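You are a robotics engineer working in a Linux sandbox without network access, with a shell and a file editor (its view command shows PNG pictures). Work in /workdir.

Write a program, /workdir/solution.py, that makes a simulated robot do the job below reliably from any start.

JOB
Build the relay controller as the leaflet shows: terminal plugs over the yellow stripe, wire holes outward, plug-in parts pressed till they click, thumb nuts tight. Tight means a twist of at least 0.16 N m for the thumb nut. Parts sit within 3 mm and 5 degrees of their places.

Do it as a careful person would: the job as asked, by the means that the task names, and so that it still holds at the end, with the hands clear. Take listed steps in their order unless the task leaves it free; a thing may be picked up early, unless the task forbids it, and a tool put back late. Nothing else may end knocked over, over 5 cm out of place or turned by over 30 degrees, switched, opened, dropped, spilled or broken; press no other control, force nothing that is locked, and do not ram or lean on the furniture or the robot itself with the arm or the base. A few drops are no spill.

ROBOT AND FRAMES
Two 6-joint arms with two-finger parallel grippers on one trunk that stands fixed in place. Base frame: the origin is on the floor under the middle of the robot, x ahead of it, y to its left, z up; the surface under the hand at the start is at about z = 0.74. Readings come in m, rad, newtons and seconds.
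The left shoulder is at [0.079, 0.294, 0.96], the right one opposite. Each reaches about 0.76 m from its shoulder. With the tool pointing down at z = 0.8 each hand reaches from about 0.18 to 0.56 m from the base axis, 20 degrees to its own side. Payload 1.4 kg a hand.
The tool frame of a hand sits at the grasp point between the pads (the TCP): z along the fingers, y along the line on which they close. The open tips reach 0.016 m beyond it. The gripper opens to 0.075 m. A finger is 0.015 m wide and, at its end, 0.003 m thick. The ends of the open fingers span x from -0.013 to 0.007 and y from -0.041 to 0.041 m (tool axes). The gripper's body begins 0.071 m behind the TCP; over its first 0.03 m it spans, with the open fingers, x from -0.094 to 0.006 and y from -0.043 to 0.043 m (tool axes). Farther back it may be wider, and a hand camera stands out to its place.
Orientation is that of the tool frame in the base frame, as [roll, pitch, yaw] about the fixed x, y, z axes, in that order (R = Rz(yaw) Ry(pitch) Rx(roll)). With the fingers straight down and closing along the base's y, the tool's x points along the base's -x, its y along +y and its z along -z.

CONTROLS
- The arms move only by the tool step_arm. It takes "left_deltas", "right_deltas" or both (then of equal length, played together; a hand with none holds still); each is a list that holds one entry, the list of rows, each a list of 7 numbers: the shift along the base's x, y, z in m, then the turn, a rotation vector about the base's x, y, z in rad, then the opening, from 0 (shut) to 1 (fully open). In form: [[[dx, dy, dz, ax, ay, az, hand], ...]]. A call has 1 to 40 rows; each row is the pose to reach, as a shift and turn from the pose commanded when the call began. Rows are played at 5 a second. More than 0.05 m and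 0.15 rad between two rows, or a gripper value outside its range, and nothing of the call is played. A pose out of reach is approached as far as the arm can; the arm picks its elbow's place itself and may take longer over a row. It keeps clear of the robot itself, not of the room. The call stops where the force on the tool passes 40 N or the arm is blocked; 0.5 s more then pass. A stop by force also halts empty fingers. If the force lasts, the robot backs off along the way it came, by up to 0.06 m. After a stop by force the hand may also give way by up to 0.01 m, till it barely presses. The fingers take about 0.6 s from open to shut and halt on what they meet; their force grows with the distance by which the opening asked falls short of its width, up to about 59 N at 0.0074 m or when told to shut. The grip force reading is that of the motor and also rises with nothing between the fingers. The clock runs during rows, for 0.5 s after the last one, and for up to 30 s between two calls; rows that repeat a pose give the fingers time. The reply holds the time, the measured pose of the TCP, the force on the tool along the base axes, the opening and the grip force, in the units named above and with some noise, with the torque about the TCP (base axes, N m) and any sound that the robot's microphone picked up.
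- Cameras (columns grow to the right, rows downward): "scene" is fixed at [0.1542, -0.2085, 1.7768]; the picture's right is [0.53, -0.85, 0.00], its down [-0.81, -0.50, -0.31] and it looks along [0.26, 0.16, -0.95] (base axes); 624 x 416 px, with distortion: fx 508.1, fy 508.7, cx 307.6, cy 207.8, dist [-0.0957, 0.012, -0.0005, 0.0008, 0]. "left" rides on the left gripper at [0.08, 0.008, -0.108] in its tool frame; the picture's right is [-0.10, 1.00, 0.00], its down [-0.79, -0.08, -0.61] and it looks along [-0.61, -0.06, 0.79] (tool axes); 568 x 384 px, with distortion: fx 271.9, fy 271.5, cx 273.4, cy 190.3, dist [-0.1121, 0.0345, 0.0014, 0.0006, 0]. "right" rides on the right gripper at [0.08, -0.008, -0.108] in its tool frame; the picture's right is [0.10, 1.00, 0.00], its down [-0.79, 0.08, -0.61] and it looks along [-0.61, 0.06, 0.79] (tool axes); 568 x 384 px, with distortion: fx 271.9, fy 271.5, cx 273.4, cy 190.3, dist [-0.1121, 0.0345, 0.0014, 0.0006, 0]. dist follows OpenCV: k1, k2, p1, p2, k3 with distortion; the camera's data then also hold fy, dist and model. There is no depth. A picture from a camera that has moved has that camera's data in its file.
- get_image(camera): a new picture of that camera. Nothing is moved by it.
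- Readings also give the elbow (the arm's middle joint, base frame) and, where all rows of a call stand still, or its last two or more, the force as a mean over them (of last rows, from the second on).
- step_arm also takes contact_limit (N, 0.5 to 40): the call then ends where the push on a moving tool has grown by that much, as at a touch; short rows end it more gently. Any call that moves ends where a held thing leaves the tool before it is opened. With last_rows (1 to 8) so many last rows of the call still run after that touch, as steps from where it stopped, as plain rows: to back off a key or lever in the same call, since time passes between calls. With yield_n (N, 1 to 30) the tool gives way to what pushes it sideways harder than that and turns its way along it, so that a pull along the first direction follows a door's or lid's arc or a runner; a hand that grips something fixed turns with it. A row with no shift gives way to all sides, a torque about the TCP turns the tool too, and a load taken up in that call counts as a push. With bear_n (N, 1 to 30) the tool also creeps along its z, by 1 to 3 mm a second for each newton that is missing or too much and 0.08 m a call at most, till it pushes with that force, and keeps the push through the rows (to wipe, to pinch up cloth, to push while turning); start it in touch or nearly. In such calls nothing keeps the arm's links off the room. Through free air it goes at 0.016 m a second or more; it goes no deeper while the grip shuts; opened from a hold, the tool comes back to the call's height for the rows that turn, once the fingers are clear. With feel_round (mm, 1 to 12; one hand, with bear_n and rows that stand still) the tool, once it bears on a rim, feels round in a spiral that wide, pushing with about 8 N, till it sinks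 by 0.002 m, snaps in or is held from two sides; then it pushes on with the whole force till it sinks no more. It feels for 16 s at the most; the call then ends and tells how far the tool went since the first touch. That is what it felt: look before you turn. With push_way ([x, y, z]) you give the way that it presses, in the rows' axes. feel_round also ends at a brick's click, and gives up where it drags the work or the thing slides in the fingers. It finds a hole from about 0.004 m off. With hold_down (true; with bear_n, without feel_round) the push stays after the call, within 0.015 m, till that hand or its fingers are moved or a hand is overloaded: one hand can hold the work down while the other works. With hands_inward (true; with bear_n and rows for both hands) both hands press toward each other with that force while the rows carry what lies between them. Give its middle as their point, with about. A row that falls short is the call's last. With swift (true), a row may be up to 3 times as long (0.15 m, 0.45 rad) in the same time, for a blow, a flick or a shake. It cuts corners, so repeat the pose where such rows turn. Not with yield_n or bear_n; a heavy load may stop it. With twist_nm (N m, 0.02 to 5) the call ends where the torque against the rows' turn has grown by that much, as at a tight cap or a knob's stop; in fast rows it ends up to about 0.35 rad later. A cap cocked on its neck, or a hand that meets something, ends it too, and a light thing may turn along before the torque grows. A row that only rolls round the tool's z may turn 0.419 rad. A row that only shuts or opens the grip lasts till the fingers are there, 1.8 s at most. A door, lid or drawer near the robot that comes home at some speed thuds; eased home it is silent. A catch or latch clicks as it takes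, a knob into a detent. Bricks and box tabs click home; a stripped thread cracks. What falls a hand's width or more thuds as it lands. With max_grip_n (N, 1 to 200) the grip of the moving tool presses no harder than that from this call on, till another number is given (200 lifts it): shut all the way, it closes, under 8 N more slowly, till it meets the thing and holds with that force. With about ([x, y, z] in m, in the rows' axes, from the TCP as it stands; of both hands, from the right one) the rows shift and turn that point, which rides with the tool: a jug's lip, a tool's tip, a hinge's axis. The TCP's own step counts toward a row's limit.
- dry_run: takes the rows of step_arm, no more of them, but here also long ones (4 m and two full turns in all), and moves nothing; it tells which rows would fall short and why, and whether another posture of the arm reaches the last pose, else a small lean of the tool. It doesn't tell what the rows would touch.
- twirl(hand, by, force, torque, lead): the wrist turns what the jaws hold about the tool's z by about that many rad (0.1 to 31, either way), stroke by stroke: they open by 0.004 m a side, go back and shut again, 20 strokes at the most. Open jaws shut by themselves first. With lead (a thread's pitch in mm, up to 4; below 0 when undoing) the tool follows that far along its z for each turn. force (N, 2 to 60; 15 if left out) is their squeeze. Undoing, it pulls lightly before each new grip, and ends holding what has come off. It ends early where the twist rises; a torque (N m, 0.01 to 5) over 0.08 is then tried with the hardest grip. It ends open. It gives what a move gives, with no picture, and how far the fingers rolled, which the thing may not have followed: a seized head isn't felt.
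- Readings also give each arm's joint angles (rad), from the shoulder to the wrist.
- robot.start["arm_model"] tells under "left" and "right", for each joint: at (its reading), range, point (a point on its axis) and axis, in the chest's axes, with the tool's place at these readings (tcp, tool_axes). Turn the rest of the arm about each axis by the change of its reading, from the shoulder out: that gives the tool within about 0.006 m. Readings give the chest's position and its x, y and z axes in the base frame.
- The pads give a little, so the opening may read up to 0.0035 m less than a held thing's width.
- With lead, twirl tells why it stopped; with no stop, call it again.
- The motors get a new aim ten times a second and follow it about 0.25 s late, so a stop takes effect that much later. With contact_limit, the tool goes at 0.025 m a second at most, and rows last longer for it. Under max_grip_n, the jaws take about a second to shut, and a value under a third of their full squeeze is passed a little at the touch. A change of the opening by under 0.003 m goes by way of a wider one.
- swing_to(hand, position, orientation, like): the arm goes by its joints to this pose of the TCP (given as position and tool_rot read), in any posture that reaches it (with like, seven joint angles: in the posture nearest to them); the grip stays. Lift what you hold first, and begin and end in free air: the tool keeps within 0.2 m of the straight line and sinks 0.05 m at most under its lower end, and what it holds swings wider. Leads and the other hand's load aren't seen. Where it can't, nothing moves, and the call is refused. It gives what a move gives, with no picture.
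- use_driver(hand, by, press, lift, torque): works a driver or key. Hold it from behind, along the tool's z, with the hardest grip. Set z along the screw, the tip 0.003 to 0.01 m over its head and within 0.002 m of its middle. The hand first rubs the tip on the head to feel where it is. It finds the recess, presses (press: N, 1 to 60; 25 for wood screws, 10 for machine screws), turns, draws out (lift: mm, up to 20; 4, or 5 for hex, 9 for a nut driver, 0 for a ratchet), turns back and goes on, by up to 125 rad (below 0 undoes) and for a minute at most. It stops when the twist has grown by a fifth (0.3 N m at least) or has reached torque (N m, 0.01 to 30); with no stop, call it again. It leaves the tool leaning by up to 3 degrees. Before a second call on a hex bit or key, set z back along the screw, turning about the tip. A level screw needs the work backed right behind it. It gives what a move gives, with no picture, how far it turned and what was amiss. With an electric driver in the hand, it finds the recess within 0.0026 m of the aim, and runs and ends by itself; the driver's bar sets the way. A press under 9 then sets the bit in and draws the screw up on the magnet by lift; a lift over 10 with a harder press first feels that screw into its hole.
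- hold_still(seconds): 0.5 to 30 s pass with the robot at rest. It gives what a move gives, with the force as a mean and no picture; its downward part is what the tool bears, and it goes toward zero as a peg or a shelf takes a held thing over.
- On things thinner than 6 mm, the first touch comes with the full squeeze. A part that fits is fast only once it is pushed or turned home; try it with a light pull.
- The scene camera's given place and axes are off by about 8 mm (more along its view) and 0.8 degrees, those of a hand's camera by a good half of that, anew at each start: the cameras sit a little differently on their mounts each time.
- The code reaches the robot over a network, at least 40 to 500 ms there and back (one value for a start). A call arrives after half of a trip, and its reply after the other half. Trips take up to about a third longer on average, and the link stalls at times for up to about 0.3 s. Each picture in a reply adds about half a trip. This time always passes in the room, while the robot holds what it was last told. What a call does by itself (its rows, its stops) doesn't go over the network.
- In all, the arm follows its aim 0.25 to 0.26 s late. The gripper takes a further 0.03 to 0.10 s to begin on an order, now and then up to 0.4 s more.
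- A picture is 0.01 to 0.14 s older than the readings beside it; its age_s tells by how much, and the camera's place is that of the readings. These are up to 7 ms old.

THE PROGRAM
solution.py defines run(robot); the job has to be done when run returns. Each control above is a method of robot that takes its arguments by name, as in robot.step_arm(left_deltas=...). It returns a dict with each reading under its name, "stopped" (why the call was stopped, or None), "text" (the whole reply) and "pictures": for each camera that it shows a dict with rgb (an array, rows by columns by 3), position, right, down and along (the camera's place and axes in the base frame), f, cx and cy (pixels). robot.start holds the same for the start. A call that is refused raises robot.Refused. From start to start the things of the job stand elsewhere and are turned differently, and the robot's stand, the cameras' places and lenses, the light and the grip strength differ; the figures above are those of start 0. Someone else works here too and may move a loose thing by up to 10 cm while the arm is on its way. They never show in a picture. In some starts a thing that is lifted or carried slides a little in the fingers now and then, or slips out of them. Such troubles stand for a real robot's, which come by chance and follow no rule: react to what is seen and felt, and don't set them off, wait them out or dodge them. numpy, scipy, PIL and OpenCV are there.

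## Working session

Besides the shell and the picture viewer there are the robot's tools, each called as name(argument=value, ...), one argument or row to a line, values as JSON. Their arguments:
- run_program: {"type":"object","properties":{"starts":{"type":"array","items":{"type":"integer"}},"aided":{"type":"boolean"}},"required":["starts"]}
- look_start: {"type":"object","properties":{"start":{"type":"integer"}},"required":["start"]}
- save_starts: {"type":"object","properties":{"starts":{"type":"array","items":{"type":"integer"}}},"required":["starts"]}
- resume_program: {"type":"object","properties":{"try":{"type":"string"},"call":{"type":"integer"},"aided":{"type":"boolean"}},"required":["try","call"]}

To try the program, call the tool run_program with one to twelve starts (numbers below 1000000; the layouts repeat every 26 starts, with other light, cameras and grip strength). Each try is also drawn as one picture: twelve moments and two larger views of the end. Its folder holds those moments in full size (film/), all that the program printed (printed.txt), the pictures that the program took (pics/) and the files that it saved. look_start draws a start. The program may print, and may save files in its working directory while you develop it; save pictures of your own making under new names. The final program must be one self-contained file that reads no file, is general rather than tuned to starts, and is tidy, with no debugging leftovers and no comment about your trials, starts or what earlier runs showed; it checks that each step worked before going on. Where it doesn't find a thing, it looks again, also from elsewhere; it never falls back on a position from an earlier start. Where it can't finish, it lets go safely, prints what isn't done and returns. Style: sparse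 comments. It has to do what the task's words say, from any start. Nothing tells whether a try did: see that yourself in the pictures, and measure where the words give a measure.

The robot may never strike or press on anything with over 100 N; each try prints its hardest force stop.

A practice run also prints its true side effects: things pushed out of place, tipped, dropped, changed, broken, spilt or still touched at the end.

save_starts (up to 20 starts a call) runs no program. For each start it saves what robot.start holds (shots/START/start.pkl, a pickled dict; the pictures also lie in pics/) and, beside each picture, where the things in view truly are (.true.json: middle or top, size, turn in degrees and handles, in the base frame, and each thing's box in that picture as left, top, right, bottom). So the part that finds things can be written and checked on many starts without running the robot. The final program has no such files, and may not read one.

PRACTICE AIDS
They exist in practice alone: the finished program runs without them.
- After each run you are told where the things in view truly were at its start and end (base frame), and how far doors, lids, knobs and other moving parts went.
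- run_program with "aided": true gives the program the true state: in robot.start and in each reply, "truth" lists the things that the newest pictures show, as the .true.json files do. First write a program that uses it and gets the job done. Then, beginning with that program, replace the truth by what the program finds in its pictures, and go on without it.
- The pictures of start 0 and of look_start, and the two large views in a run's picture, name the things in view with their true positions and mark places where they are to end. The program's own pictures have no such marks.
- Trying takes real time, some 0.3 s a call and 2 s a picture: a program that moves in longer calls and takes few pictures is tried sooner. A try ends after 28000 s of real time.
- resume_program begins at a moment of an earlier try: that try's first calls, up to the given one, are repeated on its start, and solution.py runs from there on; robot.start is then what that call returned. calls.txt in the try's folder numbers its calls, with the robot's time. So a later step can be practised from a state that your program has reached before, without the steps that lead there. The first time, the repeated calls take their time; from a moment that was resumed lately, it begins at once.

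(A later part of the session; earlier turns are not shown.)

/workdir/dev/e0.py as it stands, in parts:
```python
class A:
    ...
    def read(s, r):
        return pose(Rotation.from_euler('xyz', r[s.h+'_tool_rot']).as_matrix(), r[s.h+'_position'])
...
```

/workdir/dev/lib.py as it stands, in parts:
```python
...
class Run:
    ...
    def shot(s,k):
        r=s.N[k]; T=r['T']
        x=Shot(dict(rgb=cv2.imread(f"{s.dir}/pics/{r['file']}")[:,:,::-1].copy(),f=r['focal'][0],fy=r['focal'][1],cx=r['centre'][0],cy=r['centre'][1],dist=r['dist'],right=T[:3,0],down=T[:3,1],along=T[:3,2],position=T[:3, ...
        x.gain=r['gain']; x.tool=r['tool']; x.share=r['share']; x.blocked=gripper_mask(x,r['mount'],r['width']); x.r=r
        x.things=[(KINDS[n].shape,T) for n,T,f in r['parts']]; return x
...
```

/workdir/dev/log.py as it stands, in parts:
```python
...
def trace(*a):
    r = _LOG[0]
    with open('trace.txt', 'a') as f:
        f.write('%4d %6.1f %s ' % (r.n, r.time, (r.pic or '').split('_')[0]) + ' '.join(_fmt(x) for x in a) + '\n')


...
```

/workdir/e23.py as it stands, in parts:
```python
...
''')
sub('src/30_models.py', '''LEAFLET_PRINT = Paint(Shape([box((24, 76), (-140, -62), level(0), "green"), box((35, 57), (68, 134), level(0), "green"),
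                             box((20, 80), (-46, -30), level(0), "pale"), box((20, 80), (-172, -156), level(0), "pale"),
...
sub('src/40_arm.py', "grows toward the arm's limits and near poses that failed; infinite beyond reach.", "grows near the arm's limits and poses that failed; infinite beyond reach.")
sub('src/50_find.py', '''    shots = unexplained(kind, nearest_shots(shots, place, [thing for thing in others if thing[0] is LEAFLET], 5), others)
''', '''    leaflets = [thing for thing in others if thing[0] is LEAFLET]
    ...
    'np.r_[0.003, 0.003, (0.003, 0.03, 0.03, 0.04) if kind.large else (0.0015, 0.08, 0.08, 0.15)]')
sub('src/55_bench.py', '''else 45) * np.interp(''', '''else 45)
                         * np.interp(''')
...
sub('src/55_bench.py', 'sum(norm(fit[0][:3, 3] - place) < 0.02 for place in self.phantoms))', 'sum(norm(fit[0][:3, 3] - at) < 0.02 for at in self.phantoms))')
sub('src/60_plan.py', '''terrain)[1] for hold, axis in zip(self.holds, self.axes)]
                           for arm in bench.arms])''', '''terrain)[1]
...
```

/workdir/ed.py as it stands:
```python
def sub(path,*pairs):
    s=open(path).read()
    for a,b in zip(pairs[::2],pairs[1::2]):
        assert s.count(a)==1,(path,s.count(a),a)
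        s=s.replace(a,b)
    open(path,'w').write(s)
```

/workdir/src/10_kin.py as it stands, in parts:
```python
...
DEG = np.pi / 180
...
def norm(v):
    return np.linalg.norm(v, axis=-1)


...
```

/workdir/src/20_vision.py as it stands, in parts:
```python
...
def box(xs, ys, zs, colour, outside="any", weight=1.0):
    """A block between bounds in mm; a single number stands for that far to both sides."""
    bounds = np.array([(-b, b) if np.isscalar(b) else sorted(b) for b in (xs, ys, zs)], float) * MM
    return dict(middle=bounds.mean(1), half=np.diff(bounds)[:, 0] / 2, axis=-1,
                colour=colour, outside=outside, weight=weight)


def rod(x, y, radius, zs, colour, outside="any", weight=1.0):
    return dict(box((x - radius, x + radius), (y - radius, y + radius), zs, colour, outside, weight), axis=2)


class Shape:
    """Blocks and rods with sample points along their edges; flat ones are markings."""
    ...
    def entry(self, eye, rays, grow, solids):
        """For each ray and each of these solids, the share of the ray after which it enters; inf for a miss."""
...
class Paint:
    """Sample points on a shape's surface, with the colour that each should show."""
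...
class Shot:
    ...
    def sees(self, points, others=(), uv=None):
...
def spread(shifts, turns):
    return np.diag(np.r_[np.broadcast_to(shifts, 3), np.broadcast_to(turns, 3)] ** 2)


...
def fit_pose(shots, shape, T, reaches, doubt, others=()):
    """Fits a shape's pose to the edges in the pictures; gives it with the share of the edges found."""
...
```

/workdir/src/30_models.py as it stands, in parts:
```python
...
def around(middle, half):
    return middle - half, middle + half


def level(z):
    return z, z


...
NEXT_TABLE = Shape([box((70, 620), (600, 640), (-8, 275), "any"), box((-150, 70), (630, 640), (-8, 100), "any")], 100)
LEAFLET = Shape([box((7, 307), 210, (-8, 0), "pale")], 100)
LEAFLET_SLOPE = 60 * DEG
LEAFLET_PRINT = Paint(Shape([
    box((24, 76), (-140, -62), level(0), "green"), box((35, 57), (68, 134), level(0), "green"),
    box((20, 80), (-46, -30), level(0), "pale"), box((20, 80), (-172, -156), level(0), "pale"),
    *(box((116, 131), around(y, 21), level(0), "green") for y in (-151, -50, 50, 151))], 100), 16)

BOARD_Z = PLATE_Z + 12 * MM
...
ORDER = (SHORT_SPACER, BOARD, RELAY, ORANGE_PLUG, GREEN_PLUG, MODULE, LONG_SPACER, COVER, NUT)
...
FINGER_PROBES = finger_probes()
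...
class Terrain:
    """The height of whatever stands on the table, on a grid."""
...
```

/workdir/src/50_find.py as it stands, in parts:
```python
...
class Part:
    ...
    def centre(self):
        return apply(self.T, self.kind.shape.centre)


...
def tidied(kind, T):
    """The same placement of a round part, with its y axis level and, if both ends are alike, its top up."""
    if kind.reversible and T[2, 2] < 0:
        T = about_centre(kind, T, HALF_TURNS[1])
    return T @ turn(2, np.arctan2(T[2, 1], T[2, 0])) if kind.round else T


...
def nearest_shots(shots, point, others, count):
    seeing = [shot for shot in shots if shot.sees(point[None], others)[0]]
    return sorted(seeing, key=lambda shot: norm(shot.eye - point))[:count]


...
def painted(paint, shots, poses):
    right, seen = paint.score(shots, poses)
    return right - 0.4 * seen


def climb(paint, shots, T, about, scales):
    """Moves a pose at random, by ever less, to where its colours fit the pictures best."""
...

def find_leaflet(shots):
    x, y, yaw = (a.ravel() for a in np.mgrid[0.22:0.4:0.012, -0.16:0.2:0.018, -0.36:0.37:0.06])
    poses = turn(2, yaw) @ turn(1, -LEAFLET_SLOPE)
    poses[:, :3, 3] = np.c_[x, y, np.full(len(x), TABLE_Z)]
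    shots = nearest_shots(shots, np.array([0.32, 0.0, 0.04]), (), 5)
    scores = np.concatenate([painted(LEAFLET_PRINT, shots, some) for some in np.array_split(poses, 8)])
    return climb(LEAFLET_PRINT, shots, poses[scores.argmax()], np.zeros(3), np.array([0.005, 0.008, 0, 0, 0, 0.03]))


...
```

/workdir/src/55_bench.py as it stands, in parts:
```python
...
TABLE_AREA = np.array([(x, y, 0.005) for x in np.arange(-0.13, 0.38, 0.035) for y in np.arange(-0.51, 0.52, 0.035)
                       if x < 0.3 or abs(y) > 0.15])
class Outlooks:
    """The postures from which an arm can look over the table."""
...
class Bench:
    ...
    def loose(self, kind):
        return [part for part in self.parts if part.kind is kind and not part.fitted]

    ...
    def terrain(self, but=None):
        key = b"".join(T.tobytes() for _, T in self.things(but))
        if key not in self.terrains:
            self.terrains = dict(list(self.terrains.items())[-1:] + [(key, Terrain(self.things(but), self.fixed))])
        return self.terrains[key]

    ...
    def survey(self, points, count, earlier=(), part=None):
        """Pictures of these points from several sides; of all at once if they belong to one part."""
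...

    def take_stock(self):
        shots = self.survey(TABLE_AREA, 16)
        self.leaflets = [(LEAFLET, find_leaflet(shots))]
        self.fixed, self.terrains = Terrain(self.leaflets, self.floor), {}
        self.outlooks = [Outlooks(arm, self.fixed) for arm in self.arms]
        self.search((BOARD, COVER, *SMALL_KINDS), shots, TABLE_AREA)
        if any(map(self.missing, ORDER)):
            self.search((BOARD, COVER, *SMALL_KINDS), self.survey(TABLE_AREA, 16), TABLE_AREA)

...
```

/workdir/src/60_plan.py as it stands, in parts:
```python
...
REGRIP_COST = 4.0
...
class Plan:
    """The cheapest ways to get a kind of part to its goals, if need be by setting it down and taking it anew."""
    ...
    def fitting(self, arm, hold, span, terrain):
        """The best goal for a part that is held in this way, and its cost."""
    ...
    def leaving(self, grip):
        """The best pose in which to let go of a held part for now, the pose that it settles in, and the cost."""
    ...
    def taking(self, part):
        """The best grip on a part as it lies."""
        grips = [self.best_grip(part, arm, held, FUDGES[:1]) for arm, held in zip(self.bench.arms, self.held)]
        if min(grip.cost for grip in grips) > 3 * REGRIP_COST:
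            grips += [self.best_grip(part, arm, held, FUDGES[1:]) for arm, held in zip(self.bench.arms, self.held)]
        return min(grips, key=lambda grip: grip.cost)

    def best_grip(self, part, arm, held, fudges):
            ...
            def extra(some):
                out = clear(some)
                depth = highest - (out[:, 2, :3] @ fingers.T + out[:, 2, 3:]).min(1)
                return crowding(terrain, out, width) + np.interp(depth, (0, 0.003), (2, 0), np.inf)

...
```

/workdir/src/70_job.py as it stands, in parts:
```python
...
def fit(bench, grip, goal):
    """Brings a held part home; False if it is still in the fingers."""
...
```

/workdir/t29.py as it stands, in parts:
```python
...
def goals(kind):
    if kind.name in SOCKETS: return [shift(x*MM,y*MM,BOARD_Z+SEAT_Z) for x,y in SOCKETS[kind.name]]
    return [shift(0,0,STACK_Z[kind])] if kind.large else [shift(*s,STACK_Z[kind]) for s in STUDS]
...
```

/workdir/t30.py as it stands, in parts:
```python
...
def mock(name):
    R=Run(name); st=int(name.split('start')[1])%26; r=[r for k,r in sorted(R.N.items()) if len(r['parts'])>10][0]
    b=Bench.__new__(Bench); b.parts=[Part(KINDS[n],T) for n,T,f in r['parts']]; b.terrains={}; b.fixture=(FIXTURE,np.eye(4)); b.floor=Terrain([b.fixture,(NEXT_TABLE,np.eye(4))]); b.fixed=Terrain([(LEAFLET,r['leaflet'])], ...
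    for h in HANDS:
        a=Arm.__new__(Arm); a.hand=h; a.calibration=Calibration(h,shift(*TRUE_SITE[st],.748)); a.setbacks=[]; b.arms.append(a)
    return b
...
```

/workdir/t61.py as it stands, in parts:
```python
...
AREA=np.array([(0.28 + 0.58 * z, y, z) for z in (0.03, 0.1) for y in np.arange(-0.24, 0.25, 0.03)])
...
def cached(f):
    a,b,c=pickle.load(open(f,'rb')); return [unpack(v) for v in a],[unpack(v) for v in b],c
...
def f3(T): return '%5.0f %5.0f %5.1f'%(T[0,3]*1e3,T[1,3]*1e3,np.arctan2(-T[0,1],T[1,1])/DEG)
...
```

View /workdir/v/a.png

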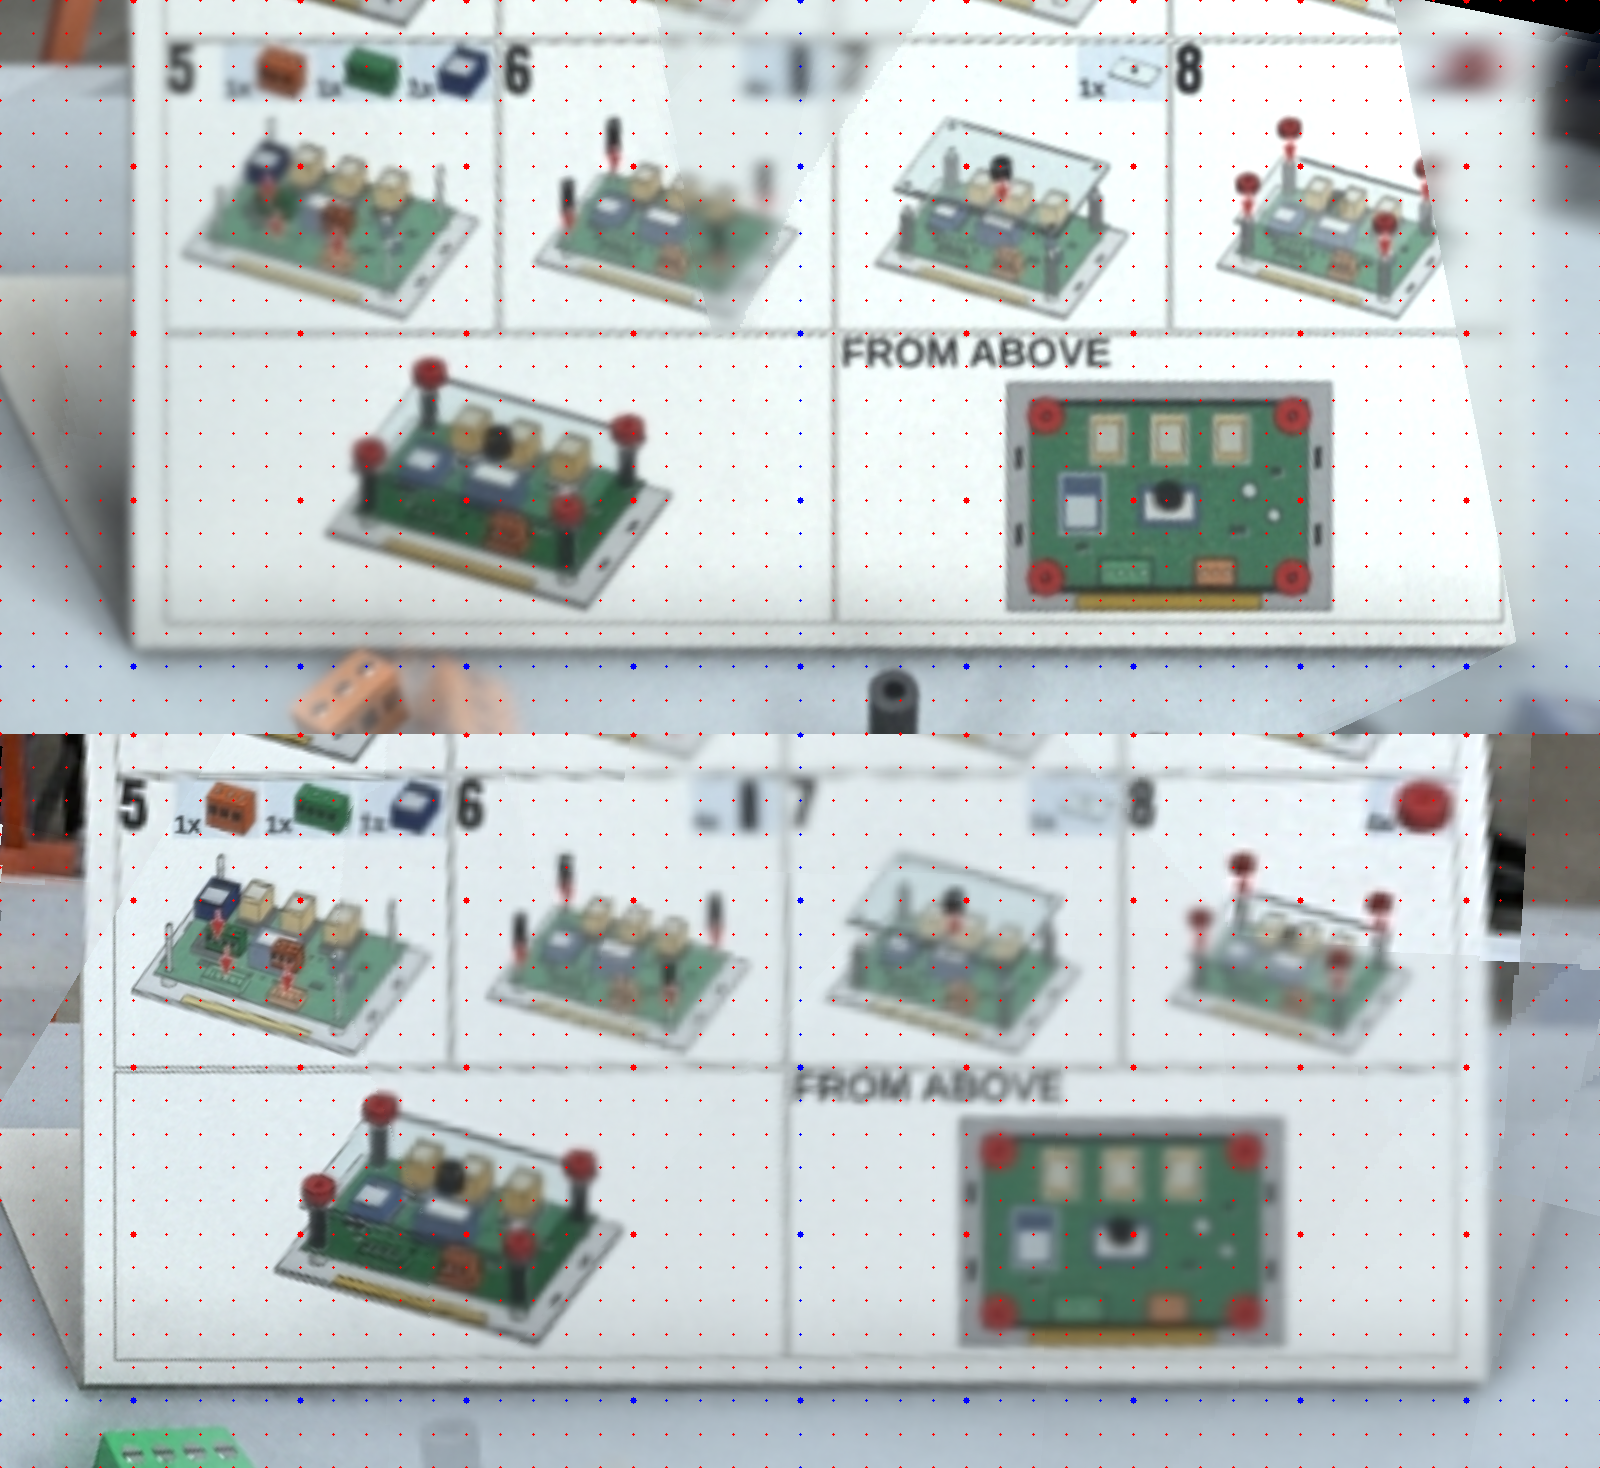

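```bash
cd /workdir && python3 - <<'EOF'
from ed import sub
sub('src/30_models.py','''LEAFLET = Shape([box((7, 307), 210, (-8, 0), "pale")], 100)
LEAFLET_SLOPE = 60 * DEG
LEAFLET_PRINT = Paint(Shape([
    box((24, 76), (-140, -62), level(0), "green"), box((35, 57), (68, 134), level(0), "green"),
    box((20, 80), (-46, -30), level(0), "pale"), box((20, 80), (-172, -156), level(0), "pale"),
    *(box((116, 131), around(y, 21), level(0), "green") for y in (-151, -50, 50, 151))], 100), 16)
''','''LEAFLET = Shape([box((6, 306), 210, (-8, 0), "pale")], 100)
LEAFLET_SLOPE = 60 * DEG
LEAFLET_AREA = np.array([(0.28 + 0.58 * z, y, z) for z in (0.03, 0.1) for y in np.arange(-0.24, 0.25, 0.03)])
LEAFLET_PRINT = Paint(Shape([
    box((24, 76), (-140, -62), level(0), "green"), box((35, 57), (68, 134), level(0), "green"),
    *(box((20, 80), around(y, 8), level(0), "pale") for y in (-164, -38, 38, 164)),
    *(box((116, 131), around(y, 21), level(0), "green") for y in (-151, -50, 50, 151))], 100), 16)
LEAFLET_EDGES = Shape([
    box((5.6, 306), 210.5, level(0), "pale", weight=0.3), box((22, 80), (-142.5, -58), level(0), "green"),
    *(rod(x, y, 5.5, level(0), "red") for x in (26.6, 75.5) for y in (-137.1, -63.3)),
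    *(rod(x, y, 4.8, level(0), "red") for x, y in ((88.1, 121.8), (64.4, 139.8), (70.7, 62.1), (47.3, 80.4)))], 4)
''')
sub('src/50_find.py','''    shots = nearest_shots(shots, np.array([0.32, 0.0, 0.04]), (), 5)
    scores = np.concatenate([painted(LEAFLET_PRINT, shots, some) for some in np.array_split(poses, 8)])
    return climb(LEAFLET_PRINT, shots, poses[scores.argmax()], np.zeros(3), np.array([0.005, 0.008, 0, 0, 0, 0.03]))
''','''    shots = sorted(shots, key=lambda shot: -shot.sees(LEAFLET_AREA).sum())[:7]
    scores = np.concatenate([painted(LEAFLET_PRINT, shots, some) for some in np.array_split(poses, 8)])
    doubt = spread((0.02, 0.02, 1e-6), (1e-5, 1e-5, 0.1))
    return max((fit_pose(shots, LEAFLET_EDGES, T, (16, 12, 8, 5, 3, 2), doubt) for T in poses[np.argsort(-scores)[:4]]),
               key=lambda fit: fit[1])
''')
sub('src/50_find.py','''def find_leaflet(shots):
''','''def find_leaflet(shots):
    """The leaflet's pose and the share of its edges that the pictures show there."""
''')
EOF
cat > t63.py <<'EOF'
import sys
exec(open('t61.py').read().split("if __name__")[0])
for f in sorted(glob.glob('cache/'+_a[0])):
    A,B,_=cached(f); t=time.time(); poor=sorted(A,key=lambda s:-s.sees(AREA).sum())[4:]
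    print(f[-8:-4],'%2d'%(int(f[-8:-4])%26),*['| %s %.2f'%(f3(T),r) for T,r in map(find_leaflet,(A,A+B[:3],B[4:],poor))],'%.0fs'%(time.time()-t),flush=True)
EOF
(python3 t63.py '022*' > v/o1.txt 2>&1 &) ; time python3 t63.py '023*'; sleep 3; cat v/o1.txt
```

```text
Traceback (most recent call last):
  File "/workdir/t63.py", line 5, in <module>
    print(f[-8:-4],'%2d'%(int(f[-8:-4])%26),*['| %s %.2f'%(f3(T),r) for T,r in map(find_leaflet,(A,A+B[:3],B[4:],poor))],'%.0fs'%(time.time()-t),flush=True)
                                                                               ~~~^^^^^^^^^^^^^^^^^^^^^^^^^^^^^^^^^^^^^
  File "/workdir/src/50_find.py", line 145, in find_leaflet
    return max((fit_pose(shots, LEAFLET_EDGES, T, (16, 12, 8, 5, 3, 2), doubt) for T in poses[np.argsort(-scores)[:4]]),
  File "/workdir/src/50_find.py", line 145, in <genexpr>
    return max((fit_pose(shots, LEAFLET_EDGES, T, (16, 12, 8, 5, 3, 2), doubt) for T in poses[np.argsort(-scores)[:4]]),
                ~~~~~~~~^^^^^^^^^^^^^^^^^^^^^^^^^^^^^^^^^^^^^^^^^^^^^^^^^^^^^^
  File "/workdir/src/20_vision.py", line 419, in fit_pose
    found = [Matches(shot, shape, T, reach, others) for shot in shots]
             ~~~~~~~^^^^^^^^^^^^^^^^^^^^^^^^^^^^^^^
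  File "/workdir/src/20_vision.py", line 332, in __init__
    owner, points, along, out, outline = shape.edges(apply(inv(T), shot.eye))
                                         ~~~~~~~~~~~^^^^^^^^^^^^^^^^^^^^^^^^^
  File "/workdir/src/20_vision.py", line 147, in edges
    k = k[~self.hides(eye, points[k])]
           ~~~~~~~~~~^^^^^^^^^^^^^^^^
  File "/workdir/src/20_vision.py", line 128, in hides
    return self.entry(eye, rays, grow, self.thick).min(1) < 1 - (0.0007 + 2 * grow) / norm(rays)
           ~~~~~~~~~~~~~~~~~~~~~~~~~~~~~~~~~~~~~~~~~~~^^^
ValueError: zero-size array to reduction operation minimum which has no identityTraceback (most recent call last):
  File "/workdir/t63.py", line 5, in <module>
    print(f[-8:-4],'%2d'%(int(f[-8:-4])%26),*['| %s %.2f'%(f3(T),r) for T,r in map(find_leaflet,(A,A+B[:3],B[4:],poor))],'%.0fs'%(time.time()-t),flush=True)
                                                                               ~~~^^^^^^^^^^^^^^^^^^^^^^^^^^^^^^^^^^^^^
  File "/workdir/src/50_find.py", line 145, in find_leaflet
    return max((fit_pose(shots, LEAFLET_EDGES, T, (16, 12, 8, 5, 3, 2), doubt) for T in poses[np.argsort(-scores)[:4]]),
               key=lambda fit: fit[1])
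  File "/workdir/src/50_find.py", line 145, in <genexpr>
    return max((fit_pose(shots, LEAFLET_EDGES, T, (16, 12, 8, 5, 3, 2), doubt) for T in poses[np.argsort(-scores)[:4]]),
                ~~~~~~~~^^^^^^^^^^^^^^^^^^^^^^^^^^^^^^^^^^^^^^^^^^^^^^^^^^^^^^
  File "/workdir/src/20_vision.py", line 419, in fit_pose
    found = [Matches(shot, shape, T, reach, others) for shot in shots]
             ~~~~~~~^^^^^^^^^^^^^^^^^^^^^^^^^^^^^^^
  File "/workdir/src/20_vision.py", line 332, in __init__
    owner, points, along, out, outline = shape.edges(apply(inv(T), shot.eye))
                                         ~~~~~~~~~~~^^^^^^^^^^^^^^^^^^^^^^^^^
  File "/workdir/src/20_vision.py", line 147, in edges
    k = k[~self.hides(eye, points[k])]
           ~~~~~~~~~~^^^^^^^^^^^^^^^^
  File "/workdir/src/20_vision.py", line 128, in hides
    return self.entry(eye, rays, grow, self.thick).min(1) < 1 - (0.0007 + 2 * grow) / norm(rays)
           ~~~~~~~~~~~~~~~~~~~~~~~~~~~~~~~~~~~~~~~~~~~^^^
    return umr_minimum(a, axis, None, out, keepdims, initial, where)
ValueError: zero-size array to reduction operation minimum which has no identity

real	0m1.032s
user	0m0.888s
sys	0m0.115s
```

```bash
cd /workdir && python3 - <<'EOF'
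from ed import sub
sub('src/20_vision.py','self.entry(eye, rays, grow, self.thick).min(1) <','self.entry(eye, rays, grow, self.thick).min(1, initial=np.inf) <')
EOF
(python3 t63.py '022*' > v/o1.txt 2>&1 &) ; time python3 t63.py '023*'; sleep 3; cat v/o1.txt
```

```text
1021  7 |   287   -81   2.4 0.64 |   287   -82   2.4 0.62 |   287   -82   2.6 0.53 |   287   -82   2.5 0.67 3s
1022  8 |   298    12   2.3 0.61 |   299    12   2.4 0.54 |   299    11   2.2 0.54 |   299    12   2.2 0.62 3s
1023  9 |   295   -38   3.8 0.62 |   295   -38   3.8 0.59 |   296   -37   3.8 0.45 |   295   -37   3.8 0.60 3s
1024 10 |   292    55   6.0 0.61 |   293    55   6.1 0.62 |   293    55   6.1 0.60 |   292    55   5.9 0.66 3s
1025 11 |   255   -82  -0.1 0.65 |   255   -82   0.0 0.65 |   255   -82  -0.1 0.62 |   255   -82  -0.1 0.63 3s
1026 12 |   268    28   0.3 0.66 |   268    28   0.3 0.65 |   269    27   0.2 0.59 |   269    28   0.3 0.63 3s
1027 13 |   257    32   2.1 0.60 |   257    32   2.1 0.44 |   256    32   2.0 0.65 |   256    32   2.1 0.58 3s
1028 14 |   300    26 -11.4 0.65 |   300    26 -11.4 0.63 |   249    19  13.3 0.11 |   301    26 -11.3 0.62 3s
1029 15 |   278    24  -1.9 0.60 |   278    24  -2.0 0.58 |   278    24  -1.9 0.60 |   279    25  -2.0 0.62 3s
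1030 16 |   297     3  -3.0 0.65 |   298     4  -3.0 0.59 |   298     4  -3.0 0.60 |   297     4  -2.9 0.62 3s
1031 17 |   280   -22  -8.6 0.66 |   280   -22  -8.6 0.61 |   279   -22  -8.6 0.57 |   279   -22  -8.3 0.63 3s
1032 18 |   293   -51   3.0 0.63 |   292   -51   2.9 0.66 |   292   -51   2.8 0.50 |   293   -51   3.0 0.57 3s
1009 21 |   283    44  -6.2 0.65 |   283    44  -6.2 0.61 |   282    43  -6.3 0.51 |   282    44  -6.3 0.65 3s
1010 22 |   273   -53   4.3 0.64 |   273   -53   4.3 0.65 |   273   -52   4.2 0.62 |   273   -53   4.2 0.63 3s
1011 23 |   283   -90  -4.5 0.65 |   283   -90  -4.5 0.60 |   283   -91  -4.3 0.53 |   283   -91  -4.4 0.63 3s
1012 24 |   283    96  -4.8 0.62 |   283    96  -4.9 0.56 |   283    96  -4.9 0.57 |   283    96  -4.5 0.63 3s
1013 25 |   283  -107   4.9 0.65 |   282  -107   4.9 0.67 |   282  -107   4.8 0.56 |   283  -107   4.9 0.62 3s
1014  0 |   259   -35  -1.3 0.64 |   259   -35  -1.3 0.64 |   259   -35  -1.3 0.62 |   259   -35  -1.4 0.64 3s
1015  1 |   287    55  -1.2 0.62 |   287    55  -1.1 0.60 |   287    55  -1.2 0.56 |   287    55  -1.1 0.56 3s
1016  2 |   285   -45  -0.6 0.62 |   285   -45  -0.7 0.61 |   285   -45  -0.7 0.59 |   286   -45  -0.7 0.63 3s
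1017  3 |   294    35  -6.8 0.63 |   294    34  -6.8 0.64 |   293    35  -6.8 0.50 |   294    35  -6.7 0.63 3s
1018  4 |   296   -45  12.2 0.58 |   296   -45  12.2 0.61 |   296   -45  11.9 0.61 |   296   -45  12.0 0.61 3s
1019  5 |   274    65   1.3 0.66 |   274    65   1.3 0.63 |   275    65   1.2 0.60 |   275    65   1.3 0.62 3s
1020  6 |   252   -78   2.2 0.67 |   252   -77   2.1 0.64 |   252   -78   2.1 0.57 |   252   -78   2.0 0.66 3s
real	0m34.189s
user	0m33.541s
sys	0m0.242s
```

```bash
cd /workdir && python3 - <<'EOF'
from ed import sub
sub('src/55_bench.py','''    def take_stock(self):
        shots = self.survey(TABLE_AREA, 16)
        self.leaflets = [(LEAFLET, find_leaflet(shots))]
        self.fixed, self.terrains = Terrain(self.leaflets, self.floor), {}
        self.outlooks = [Outlooks(arm, self.fixed) for arm in self.arms]
''','''    def place_leaflet(self, shots):
        """Narrows the room that is left to the leaflet down to where it is seen to stand."""
        for count in (0, 4, 4):
            shots = shots + self.survey(LEAFLET_AREA, count)
            T, share = find_leaflet(shots)
            trace('leaflet', T, share)
            if share > 0.35:
                self.leaflets = [(LEAFLET, T)]
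                break
        self.fixed, self.terrains = Terrain(self.leaflets, self.floor), {}
        self.outlooks = [Outlooks(arm, self.fixed) for arm in self.arms]

    def take_stock(self):
        shots = self.survey(TABLE_AREA, 16)
        self.place_leaflet(shots)
''')
EOF
cat > t64.py <<'EOF'
import sys; _a=sys.argv[1:]; sys.argv=sys.argv[:1]
exec(open('t30.py').read().split("if __name__")[0])
seen=set()
for d in sorted(glob.glob('runs/021*'))+sorted(glob.glob('runs/020*'))+sorted(glob.glob('runs/019*'))+sorted(glob.glob('runs/01[67]*'))[::-1]:
    st=int(d.split('start')[1])%26
    if st in seen or st%2!=int(_a[0]): continue
    try: R=Run(d[5:]); b=mock(d[5:])
    except Exception as e: continue
    seen.add(st)
    T,share=find_leaflet([R.shot(k) for k in sorted(R.N)[:16]]); b.fixed=Terrain([(LEAFLET,T)],b.floor)
    out='%2d '%st+d[-3:]+' %d %s %.2f: '%(len(b.parts),fmt(T),share)
    for kind in ORDER:
        Gs=goals(kind)
        for it in range(12):
            if not b.loose(kind): break
            plan=Plan(b,kind,Gs); g=min((plan.taking(p) for p in b.loose(kind)),key=lambda g:g.cost); p=g.part
            if not np.isfinite(g.cost): out+=f'\n   NOGRIP {kind.name} {fmt(p.T)}\n'; b.parts.remove(p); continue
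            b.parts.remove(p); goal,c=plan.fitting(g.arm,g.hold,g.span,b.terrain())
            if g.cost>6: out+='%s(%d,%d) %.1f lean%.0f gap%.0f  '%(kind.name[0].upper(),*p.centre[:2]*1e3,g.cost,np.arcsin((p.T@g.hold)[2,1])/DEG,g.gap*1e3)
            T,rest,c2=plan.leaving(g) if c>REGRIP_COST else (0,0,np.inf)
            if goal is not None and c<=c2: p.T=goal; p.fitted=True; Gs=[G for G in Gs if norm(G[:2,3]-goal[:2,3])>.01]
            elif T is None: out+='NOLEAVE '; continue
            else: p.T=tidied(kind,rest)
            b.parts.append(p)
    print(out,flush=True)
EOF
(python3 t64.py 0 > v/o1.txt 2>&1 &) ; time python3 t64.py 1 > v/o2.txt; sleep 10; sort -n v/o1.txt v/o2.txt
```

```text
 0 182 20 <259.8 -34.2 -8.0 | -0.0 -60.0 -1.2> 0.60: R(226,93) 11.4 lean0 gap11  R(-22,248) 7.2 lean-0 gap11  
 1 157 19 <286.8 55.1 -8.0 | 0.0 -60.0 -1.1> 0.67: O(224,179) 13.2 lean-9 gap11  O(-22,248) 6.6 lean0 gap11  G(96,405) 9.1 lean-0 gap11  T(219,-26) 8.3 lean0 gap11  T(220,290) 25.4 lean-0 gap11  T(-22,248) 8.2 lean-0 gap11  
 2 184 20 <285.4 -44.7 -8.0 | 0.0 -60.0 -0.7> 0.65: T(219,-284) 24.9 lean-0 gap11  T(-22,-248) 8.6 lean-0 gap11  
 3 185 20 <293.3 34.3 -8.0 | -0.0 -60.0 -6.6> 0.59: R(223,-101) 6.1 lean10 gap11  O(118,416) 12.5 lean-0 gap11  O(-22,248) 8.5 lean-0 gap11  T(214,79) 7.2 lean-7 gap11  
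 4 160 20 <295.8 -44.5 -8.0 | -0.0 -60.0 12.1> 0.64: S(275,-310) 6.7 lean-0 gap11  L(223,-93) 12.1 lean-16 gap11  T(269,246) 6.4 lean-0 gap11  T(213,27) 8.4 lean-11 gap11  
 5 161 20 <274.7 64.9 -8.0 | 0.0 -60.0 1.2> 0.66: S(265,-317) 6.7 lean0 gap11  G(231,35) 14.6 lean0 gap11  G(-22,248) 6.9 lean-0 gap7  T(298,-228) 8.1 lean0 gap11  
 6 188 20 <251.9 -77.6 -8.0 | 0.0 -60.0 2.1> 0.67: O(223,13) 14.4 lean-0 gap7  O(-22,247) 8.4 lean-0 gap11  
 7 189 20 <286.9 -81.3 -8.0 | 0.0 -60.0 2.6> 0.60: S(225,-61) 11.4 lean10 gap11  R(57,419) 9.9 lean-0 gap11  R(-22,248) 6.0 lean-0 gap7  T(213,168) 24.5 lean-16 gap11  T(-22,-151) 8.7 lean0 gap11  
 8 164 19 <298.4 11.4 -8.0 | 0.0 -60.0 2.2> 0.57: S(157,202) 22.4 lean3 gap11  S(81,280) 6.0 lean0 gap11  R(230,148) 15.1 lean-0 gap11  O(116,407) 10.2 lean-0 gap11  G(54,365) 13.5 lean0 gap11  P(217,252) 6.6 lean-8 gap11  L(-113,-189) 21.6 lean0 gap11  
 9 191 20 <295.1 -37.4 -8.0 | 0.0 -60.0 3.7> 0.65: T(221,-160) 25.0 lean0 gap11  T(-22,-248) 8.5 lean0 gap11  
10 166 20 <292.3 54.9 -8.0 | -0.0 -60.0 6.1> 0.63: S(321,-258) 9.4 lean-17 gap11  R(230,66) 13.5 lean0 gap11  R(-22,248) 7.3 lean-0 gap11  
11 167 20 <255.3 -81.9 -8.0 | 0.0 -60.0 -0.1> 0.65: T(223,-38) 6.8 lean0 gap11  
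12 194 20 <268.4 28.0 -8.0 | -0.0 -60.0 0.3> 0.65: S(284,-251) 6.9 lean-0 gap11  R(-121,126) 9.3 lean-0 gap11  
13 195 20 <256.8 31.9 -8.0 | -0.0 -60.0 2.0> 0.66: S(228,57) 6.1 lean0 gap11  
14 170 20 <300.1 26.6 -8.0 | -0.0 -60.0 -11.4> 0.62: O(231,200) 10.6 lean-0 gap7  O(-22,248) 6.1 lean-0 gap11  L(224,-250) 10.2 lean-0 gap11  
15 197 20 <278.3 24.1 -8.0 | 0.0 -60.0 -2.0> 0.59: R(233,329) 13.9 lean-3 gap7  R(-22,248) 6.2 lean-0 gap11  O(351,278) 16.9 lean-9 gap11  O(-22,247) 6.8 lean0 gap11  P(222,215) 7.4 lean-6 gap11  
16 198 20 <297.6 3.7 -8.0 | 0.0 -60.0 -2.9> 0.68: S(244,-358) 8.5 lean-0 gap11  R(193,24) 8.5 lean6 gap11  G(198,64) 6.5 lean-8 gap11  P(217,228) 7.4 lean-0 gap11  
17 199 20 <279.3 -22.0 -8.0 | -0.0 -60.0 -8.5> 0.65: S(195,-397) 11.8 lean-8 gap11  R(75,424) 14.9 lean-0 gap7  
18 174 20 <292.5 -50.4 -8.0 | 0.0 -60.0 3.0> 0.63: S(215,43) 8.2 lean-0 gap11  O(227,326) 12.0 lean-0 gap11  O(-22,247) 6.9 lean-0 gap7  
19 175 20 <286.4 34.1 -8.0 | 0.0 -60.0 4.3> 0.66: O(225,94) 12.4 lean-0 gap11  L(348,-241) 8.1 lean-0 gap11  T(227,-63) 6.5 lean-0 gap11  
20 202 20 <294.5 7.4 -8.0 | 0.0 -60.0 -4.5> 0.62: S(213,-313) 10.3 lean-15 gap11  O(252,339) 6.4 lean0 gap11  T(227,146) 6.4 lean0 gap11  
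21 151 20 <282.2 43.5 -8.0 | -0.0 -60.0 -6.2> 0.59: 
22 178 20 <272.8 -52.5 -8.0 | -0.0 -60.0 4.3> 0.59: S(214,-38) 6.7 lean0 gap11  R(227,90) 12.6 lean0 gap11  R(-22,248) 6.2 lean-0 gap11  G(250,271) 6.0 lean-0 gap11  P(188,20) 6.7 lean0 gap11  
23 179 20 <283.1 -90.3 -8.0 | 0.0 -60.0 -4.4> 0.65: R(-116,-7) 9.6 lean0 gap11  R(225,293) 15.3 lean10 gap11  
real	2m6.489s
user	2m3.511s
sys	0m1.870s
```

```bash
cd /workdir && sort -n v/o1.txt v/o2.txt > v/before.txt && python3 - <<'EOF'
from ed import sub
sub('src/60_plan.py','''                depth = highest - (out[:, 2, :3] @ fingers.T + out[:, 2, 3:]).min(1)
''','''                depth = highest - (out[:, 2, :3] @ FINGER_PROBES.T + out[:, 2, 3:]).min(1)
                depth -= (not rolling) * abs(out[:, 2, 1]) * kind.spans[axis] / 2
''')
EOF
ls -d runs/*start* | awk -F'start' '{ if ($2%26==24 || $2%26==25) print $0 }' | tr '\n' ' '
sed -i "s#sorted(glob.glob('runs/01\[67\]\*'))#sorted(glob.glob('runs/01[0-7]*'))#" t64.py
(python3 t64.py 0 > v/o1.txt 2>&1 &) ; time python3 t64.py 1 > v/o2.txt; sleep 10; sort -n v/o1.txt v/o2.txt > v/after.txt; diff v/before.txt v/after.txt
```

```text
runs/015_start24 runs/015_start25 runs/022_start1012 runs/022_start1013 5c5
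<  4 160 20 <295.8 -44.5 -8.0 | -0.0 -60.0 12.1> 0.64: S(275,-310) 6.7 lean-0 gap11  L(223,-93) 12.1 lean-16 gap11  T(269,246) 6.4 lean-0 gap11  T(213,27) 8.4 lean-11 gap11  
---
>  4 160 20 <295.8 -44.5 -8.0 | -0.0 -60.0 12.1> 0.64: S(275,-310) 6.7 lean-0 gap11  L(223,-93) 13.6 lean-1 gap11  T(269,246) 6.4 lean-0 gap11  T(213,27) 8.4 lean-11 gap11  
8c8
<  7 189 20 <286.9 -81.3 -8.0 | 0.0 -60.0 2.6> 0.60: S(225,-61) 11.4 lean10 gap11  R(57,419) 9.9 lean-0 gap11  R(-22,248) 6.0 lean-0 gap7  T(213,168) 24.5 lean-16 gap11  T(-22,-151) 8.7 lean0 gap11  
---
>  7 189 20 <286.9 -81.3 -8.0 | 0.0 -60.0 2.6> 0.60: S(225,-61) 12.0 lean0 gap11  R(57,419) 9.9 lean-0 gap11  R(-22,248) 6.0 lean-0 gap7  T(213,168) 25.6 lean0 gap11  T(-22,-248) 8.5 lean-0 gap11  
11c11
< 10 166 20 <292.3 54.9 -8.0 | -0.0 -60.0 6.1> 0.63: S(321,-258) 9.4 lean-17 gap11  R(230,66) 13.5 lean0 gap11  R(-22,248) 7.3 lean-0 gap11  
---
> 10 166 20 <292.3 54.9 -8.0 | -0.0 -60.0 6.1> 0.63: S(321,-258) 10.4 lean8 gap11  R(230,66) 13.5 lean0 gap11  R(-22,248) 7.3 lean-0 gap11  
16c16
< 15 197 20 <278.3 24.1 -8.0 | 0.0 -60.0 -2.0> 0.59: R(233,329) 13.9 lean-3 gap7  R(-22,248) 6.2 lean-0 gap11  O(351,278) 16.9 lean-9 gap11  O(-22,247) 6.8 lean0 gap11  P(222,215) 7.4 lean-6 gap11  
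---
> 15 197 20 <278.3 24.1 -8.0 | 0.0 -60.0 -2.0> 0.59: R(233,329) 13.9 lean-3 gap7  R(-22,248) 6.2 lean-0 gap11  O(351,278) 18.0 lean-9 gap11  O(-22,247) 6.8 lean0 gap11  P(222,215) 7.4 lean-6 gap11  
18c18
< 17 199 20 <279.3 -22.0 -8.0 | -0.0 -60.0 -8.5> 0.65: S(195,-397) 11.8 lean-8 gap11  R(75,424) 14.9 lean-0 gap7  
---
> 17 199 20 <279.3 -22.0 -8.0 | -0.0 -60.0 -8.5> 0.65: S(195,-397) 12.0 lean0 gap11  R(75,424) 14.9 lean-0 gap7  
21c21
< 20 202 20 <294.5 7.4 -8.0 | 0.0 -60.0 -4.5> 0.62: S(213,-313) 10.3 lean-15 gap11  O(252,339) 6.4 lean0 gap11  T(227,146) 6.4 lean0 gap11  
---
> 20 202 20 <294.5 7.4 -8.0 | 0.0 -60.0 -4.5> 0.62: S(213,-313) 10.3 lean0 gap11  O(252,339) 6.4 lean0 gap11  T(227,146) 6.4 lean0 gap11  
24a25,26
> 24 t24 20 <283.1 95.8 -8.0 | 0.0 -60.0 -4.8> 0.66: R(226,92) 12.5 lean-0 gap11  R(-22,152) 6.3 lean-0 gap11  
> 25 t25 20 <282.5 -106.7 -8.0 | 0.0 -60.0 4.9> 0.56: S(134,-398) 14.0 lean0 gap11  R(299,265) 6.1 lean-0 gap11  O(235,27) 8.8 lean-0 gap11  T(213,-22) 35.4 lean-6 gap11  NOLEAVE 
real	2m18.052s
user	2m15.195s
sys	0m1.791s
```

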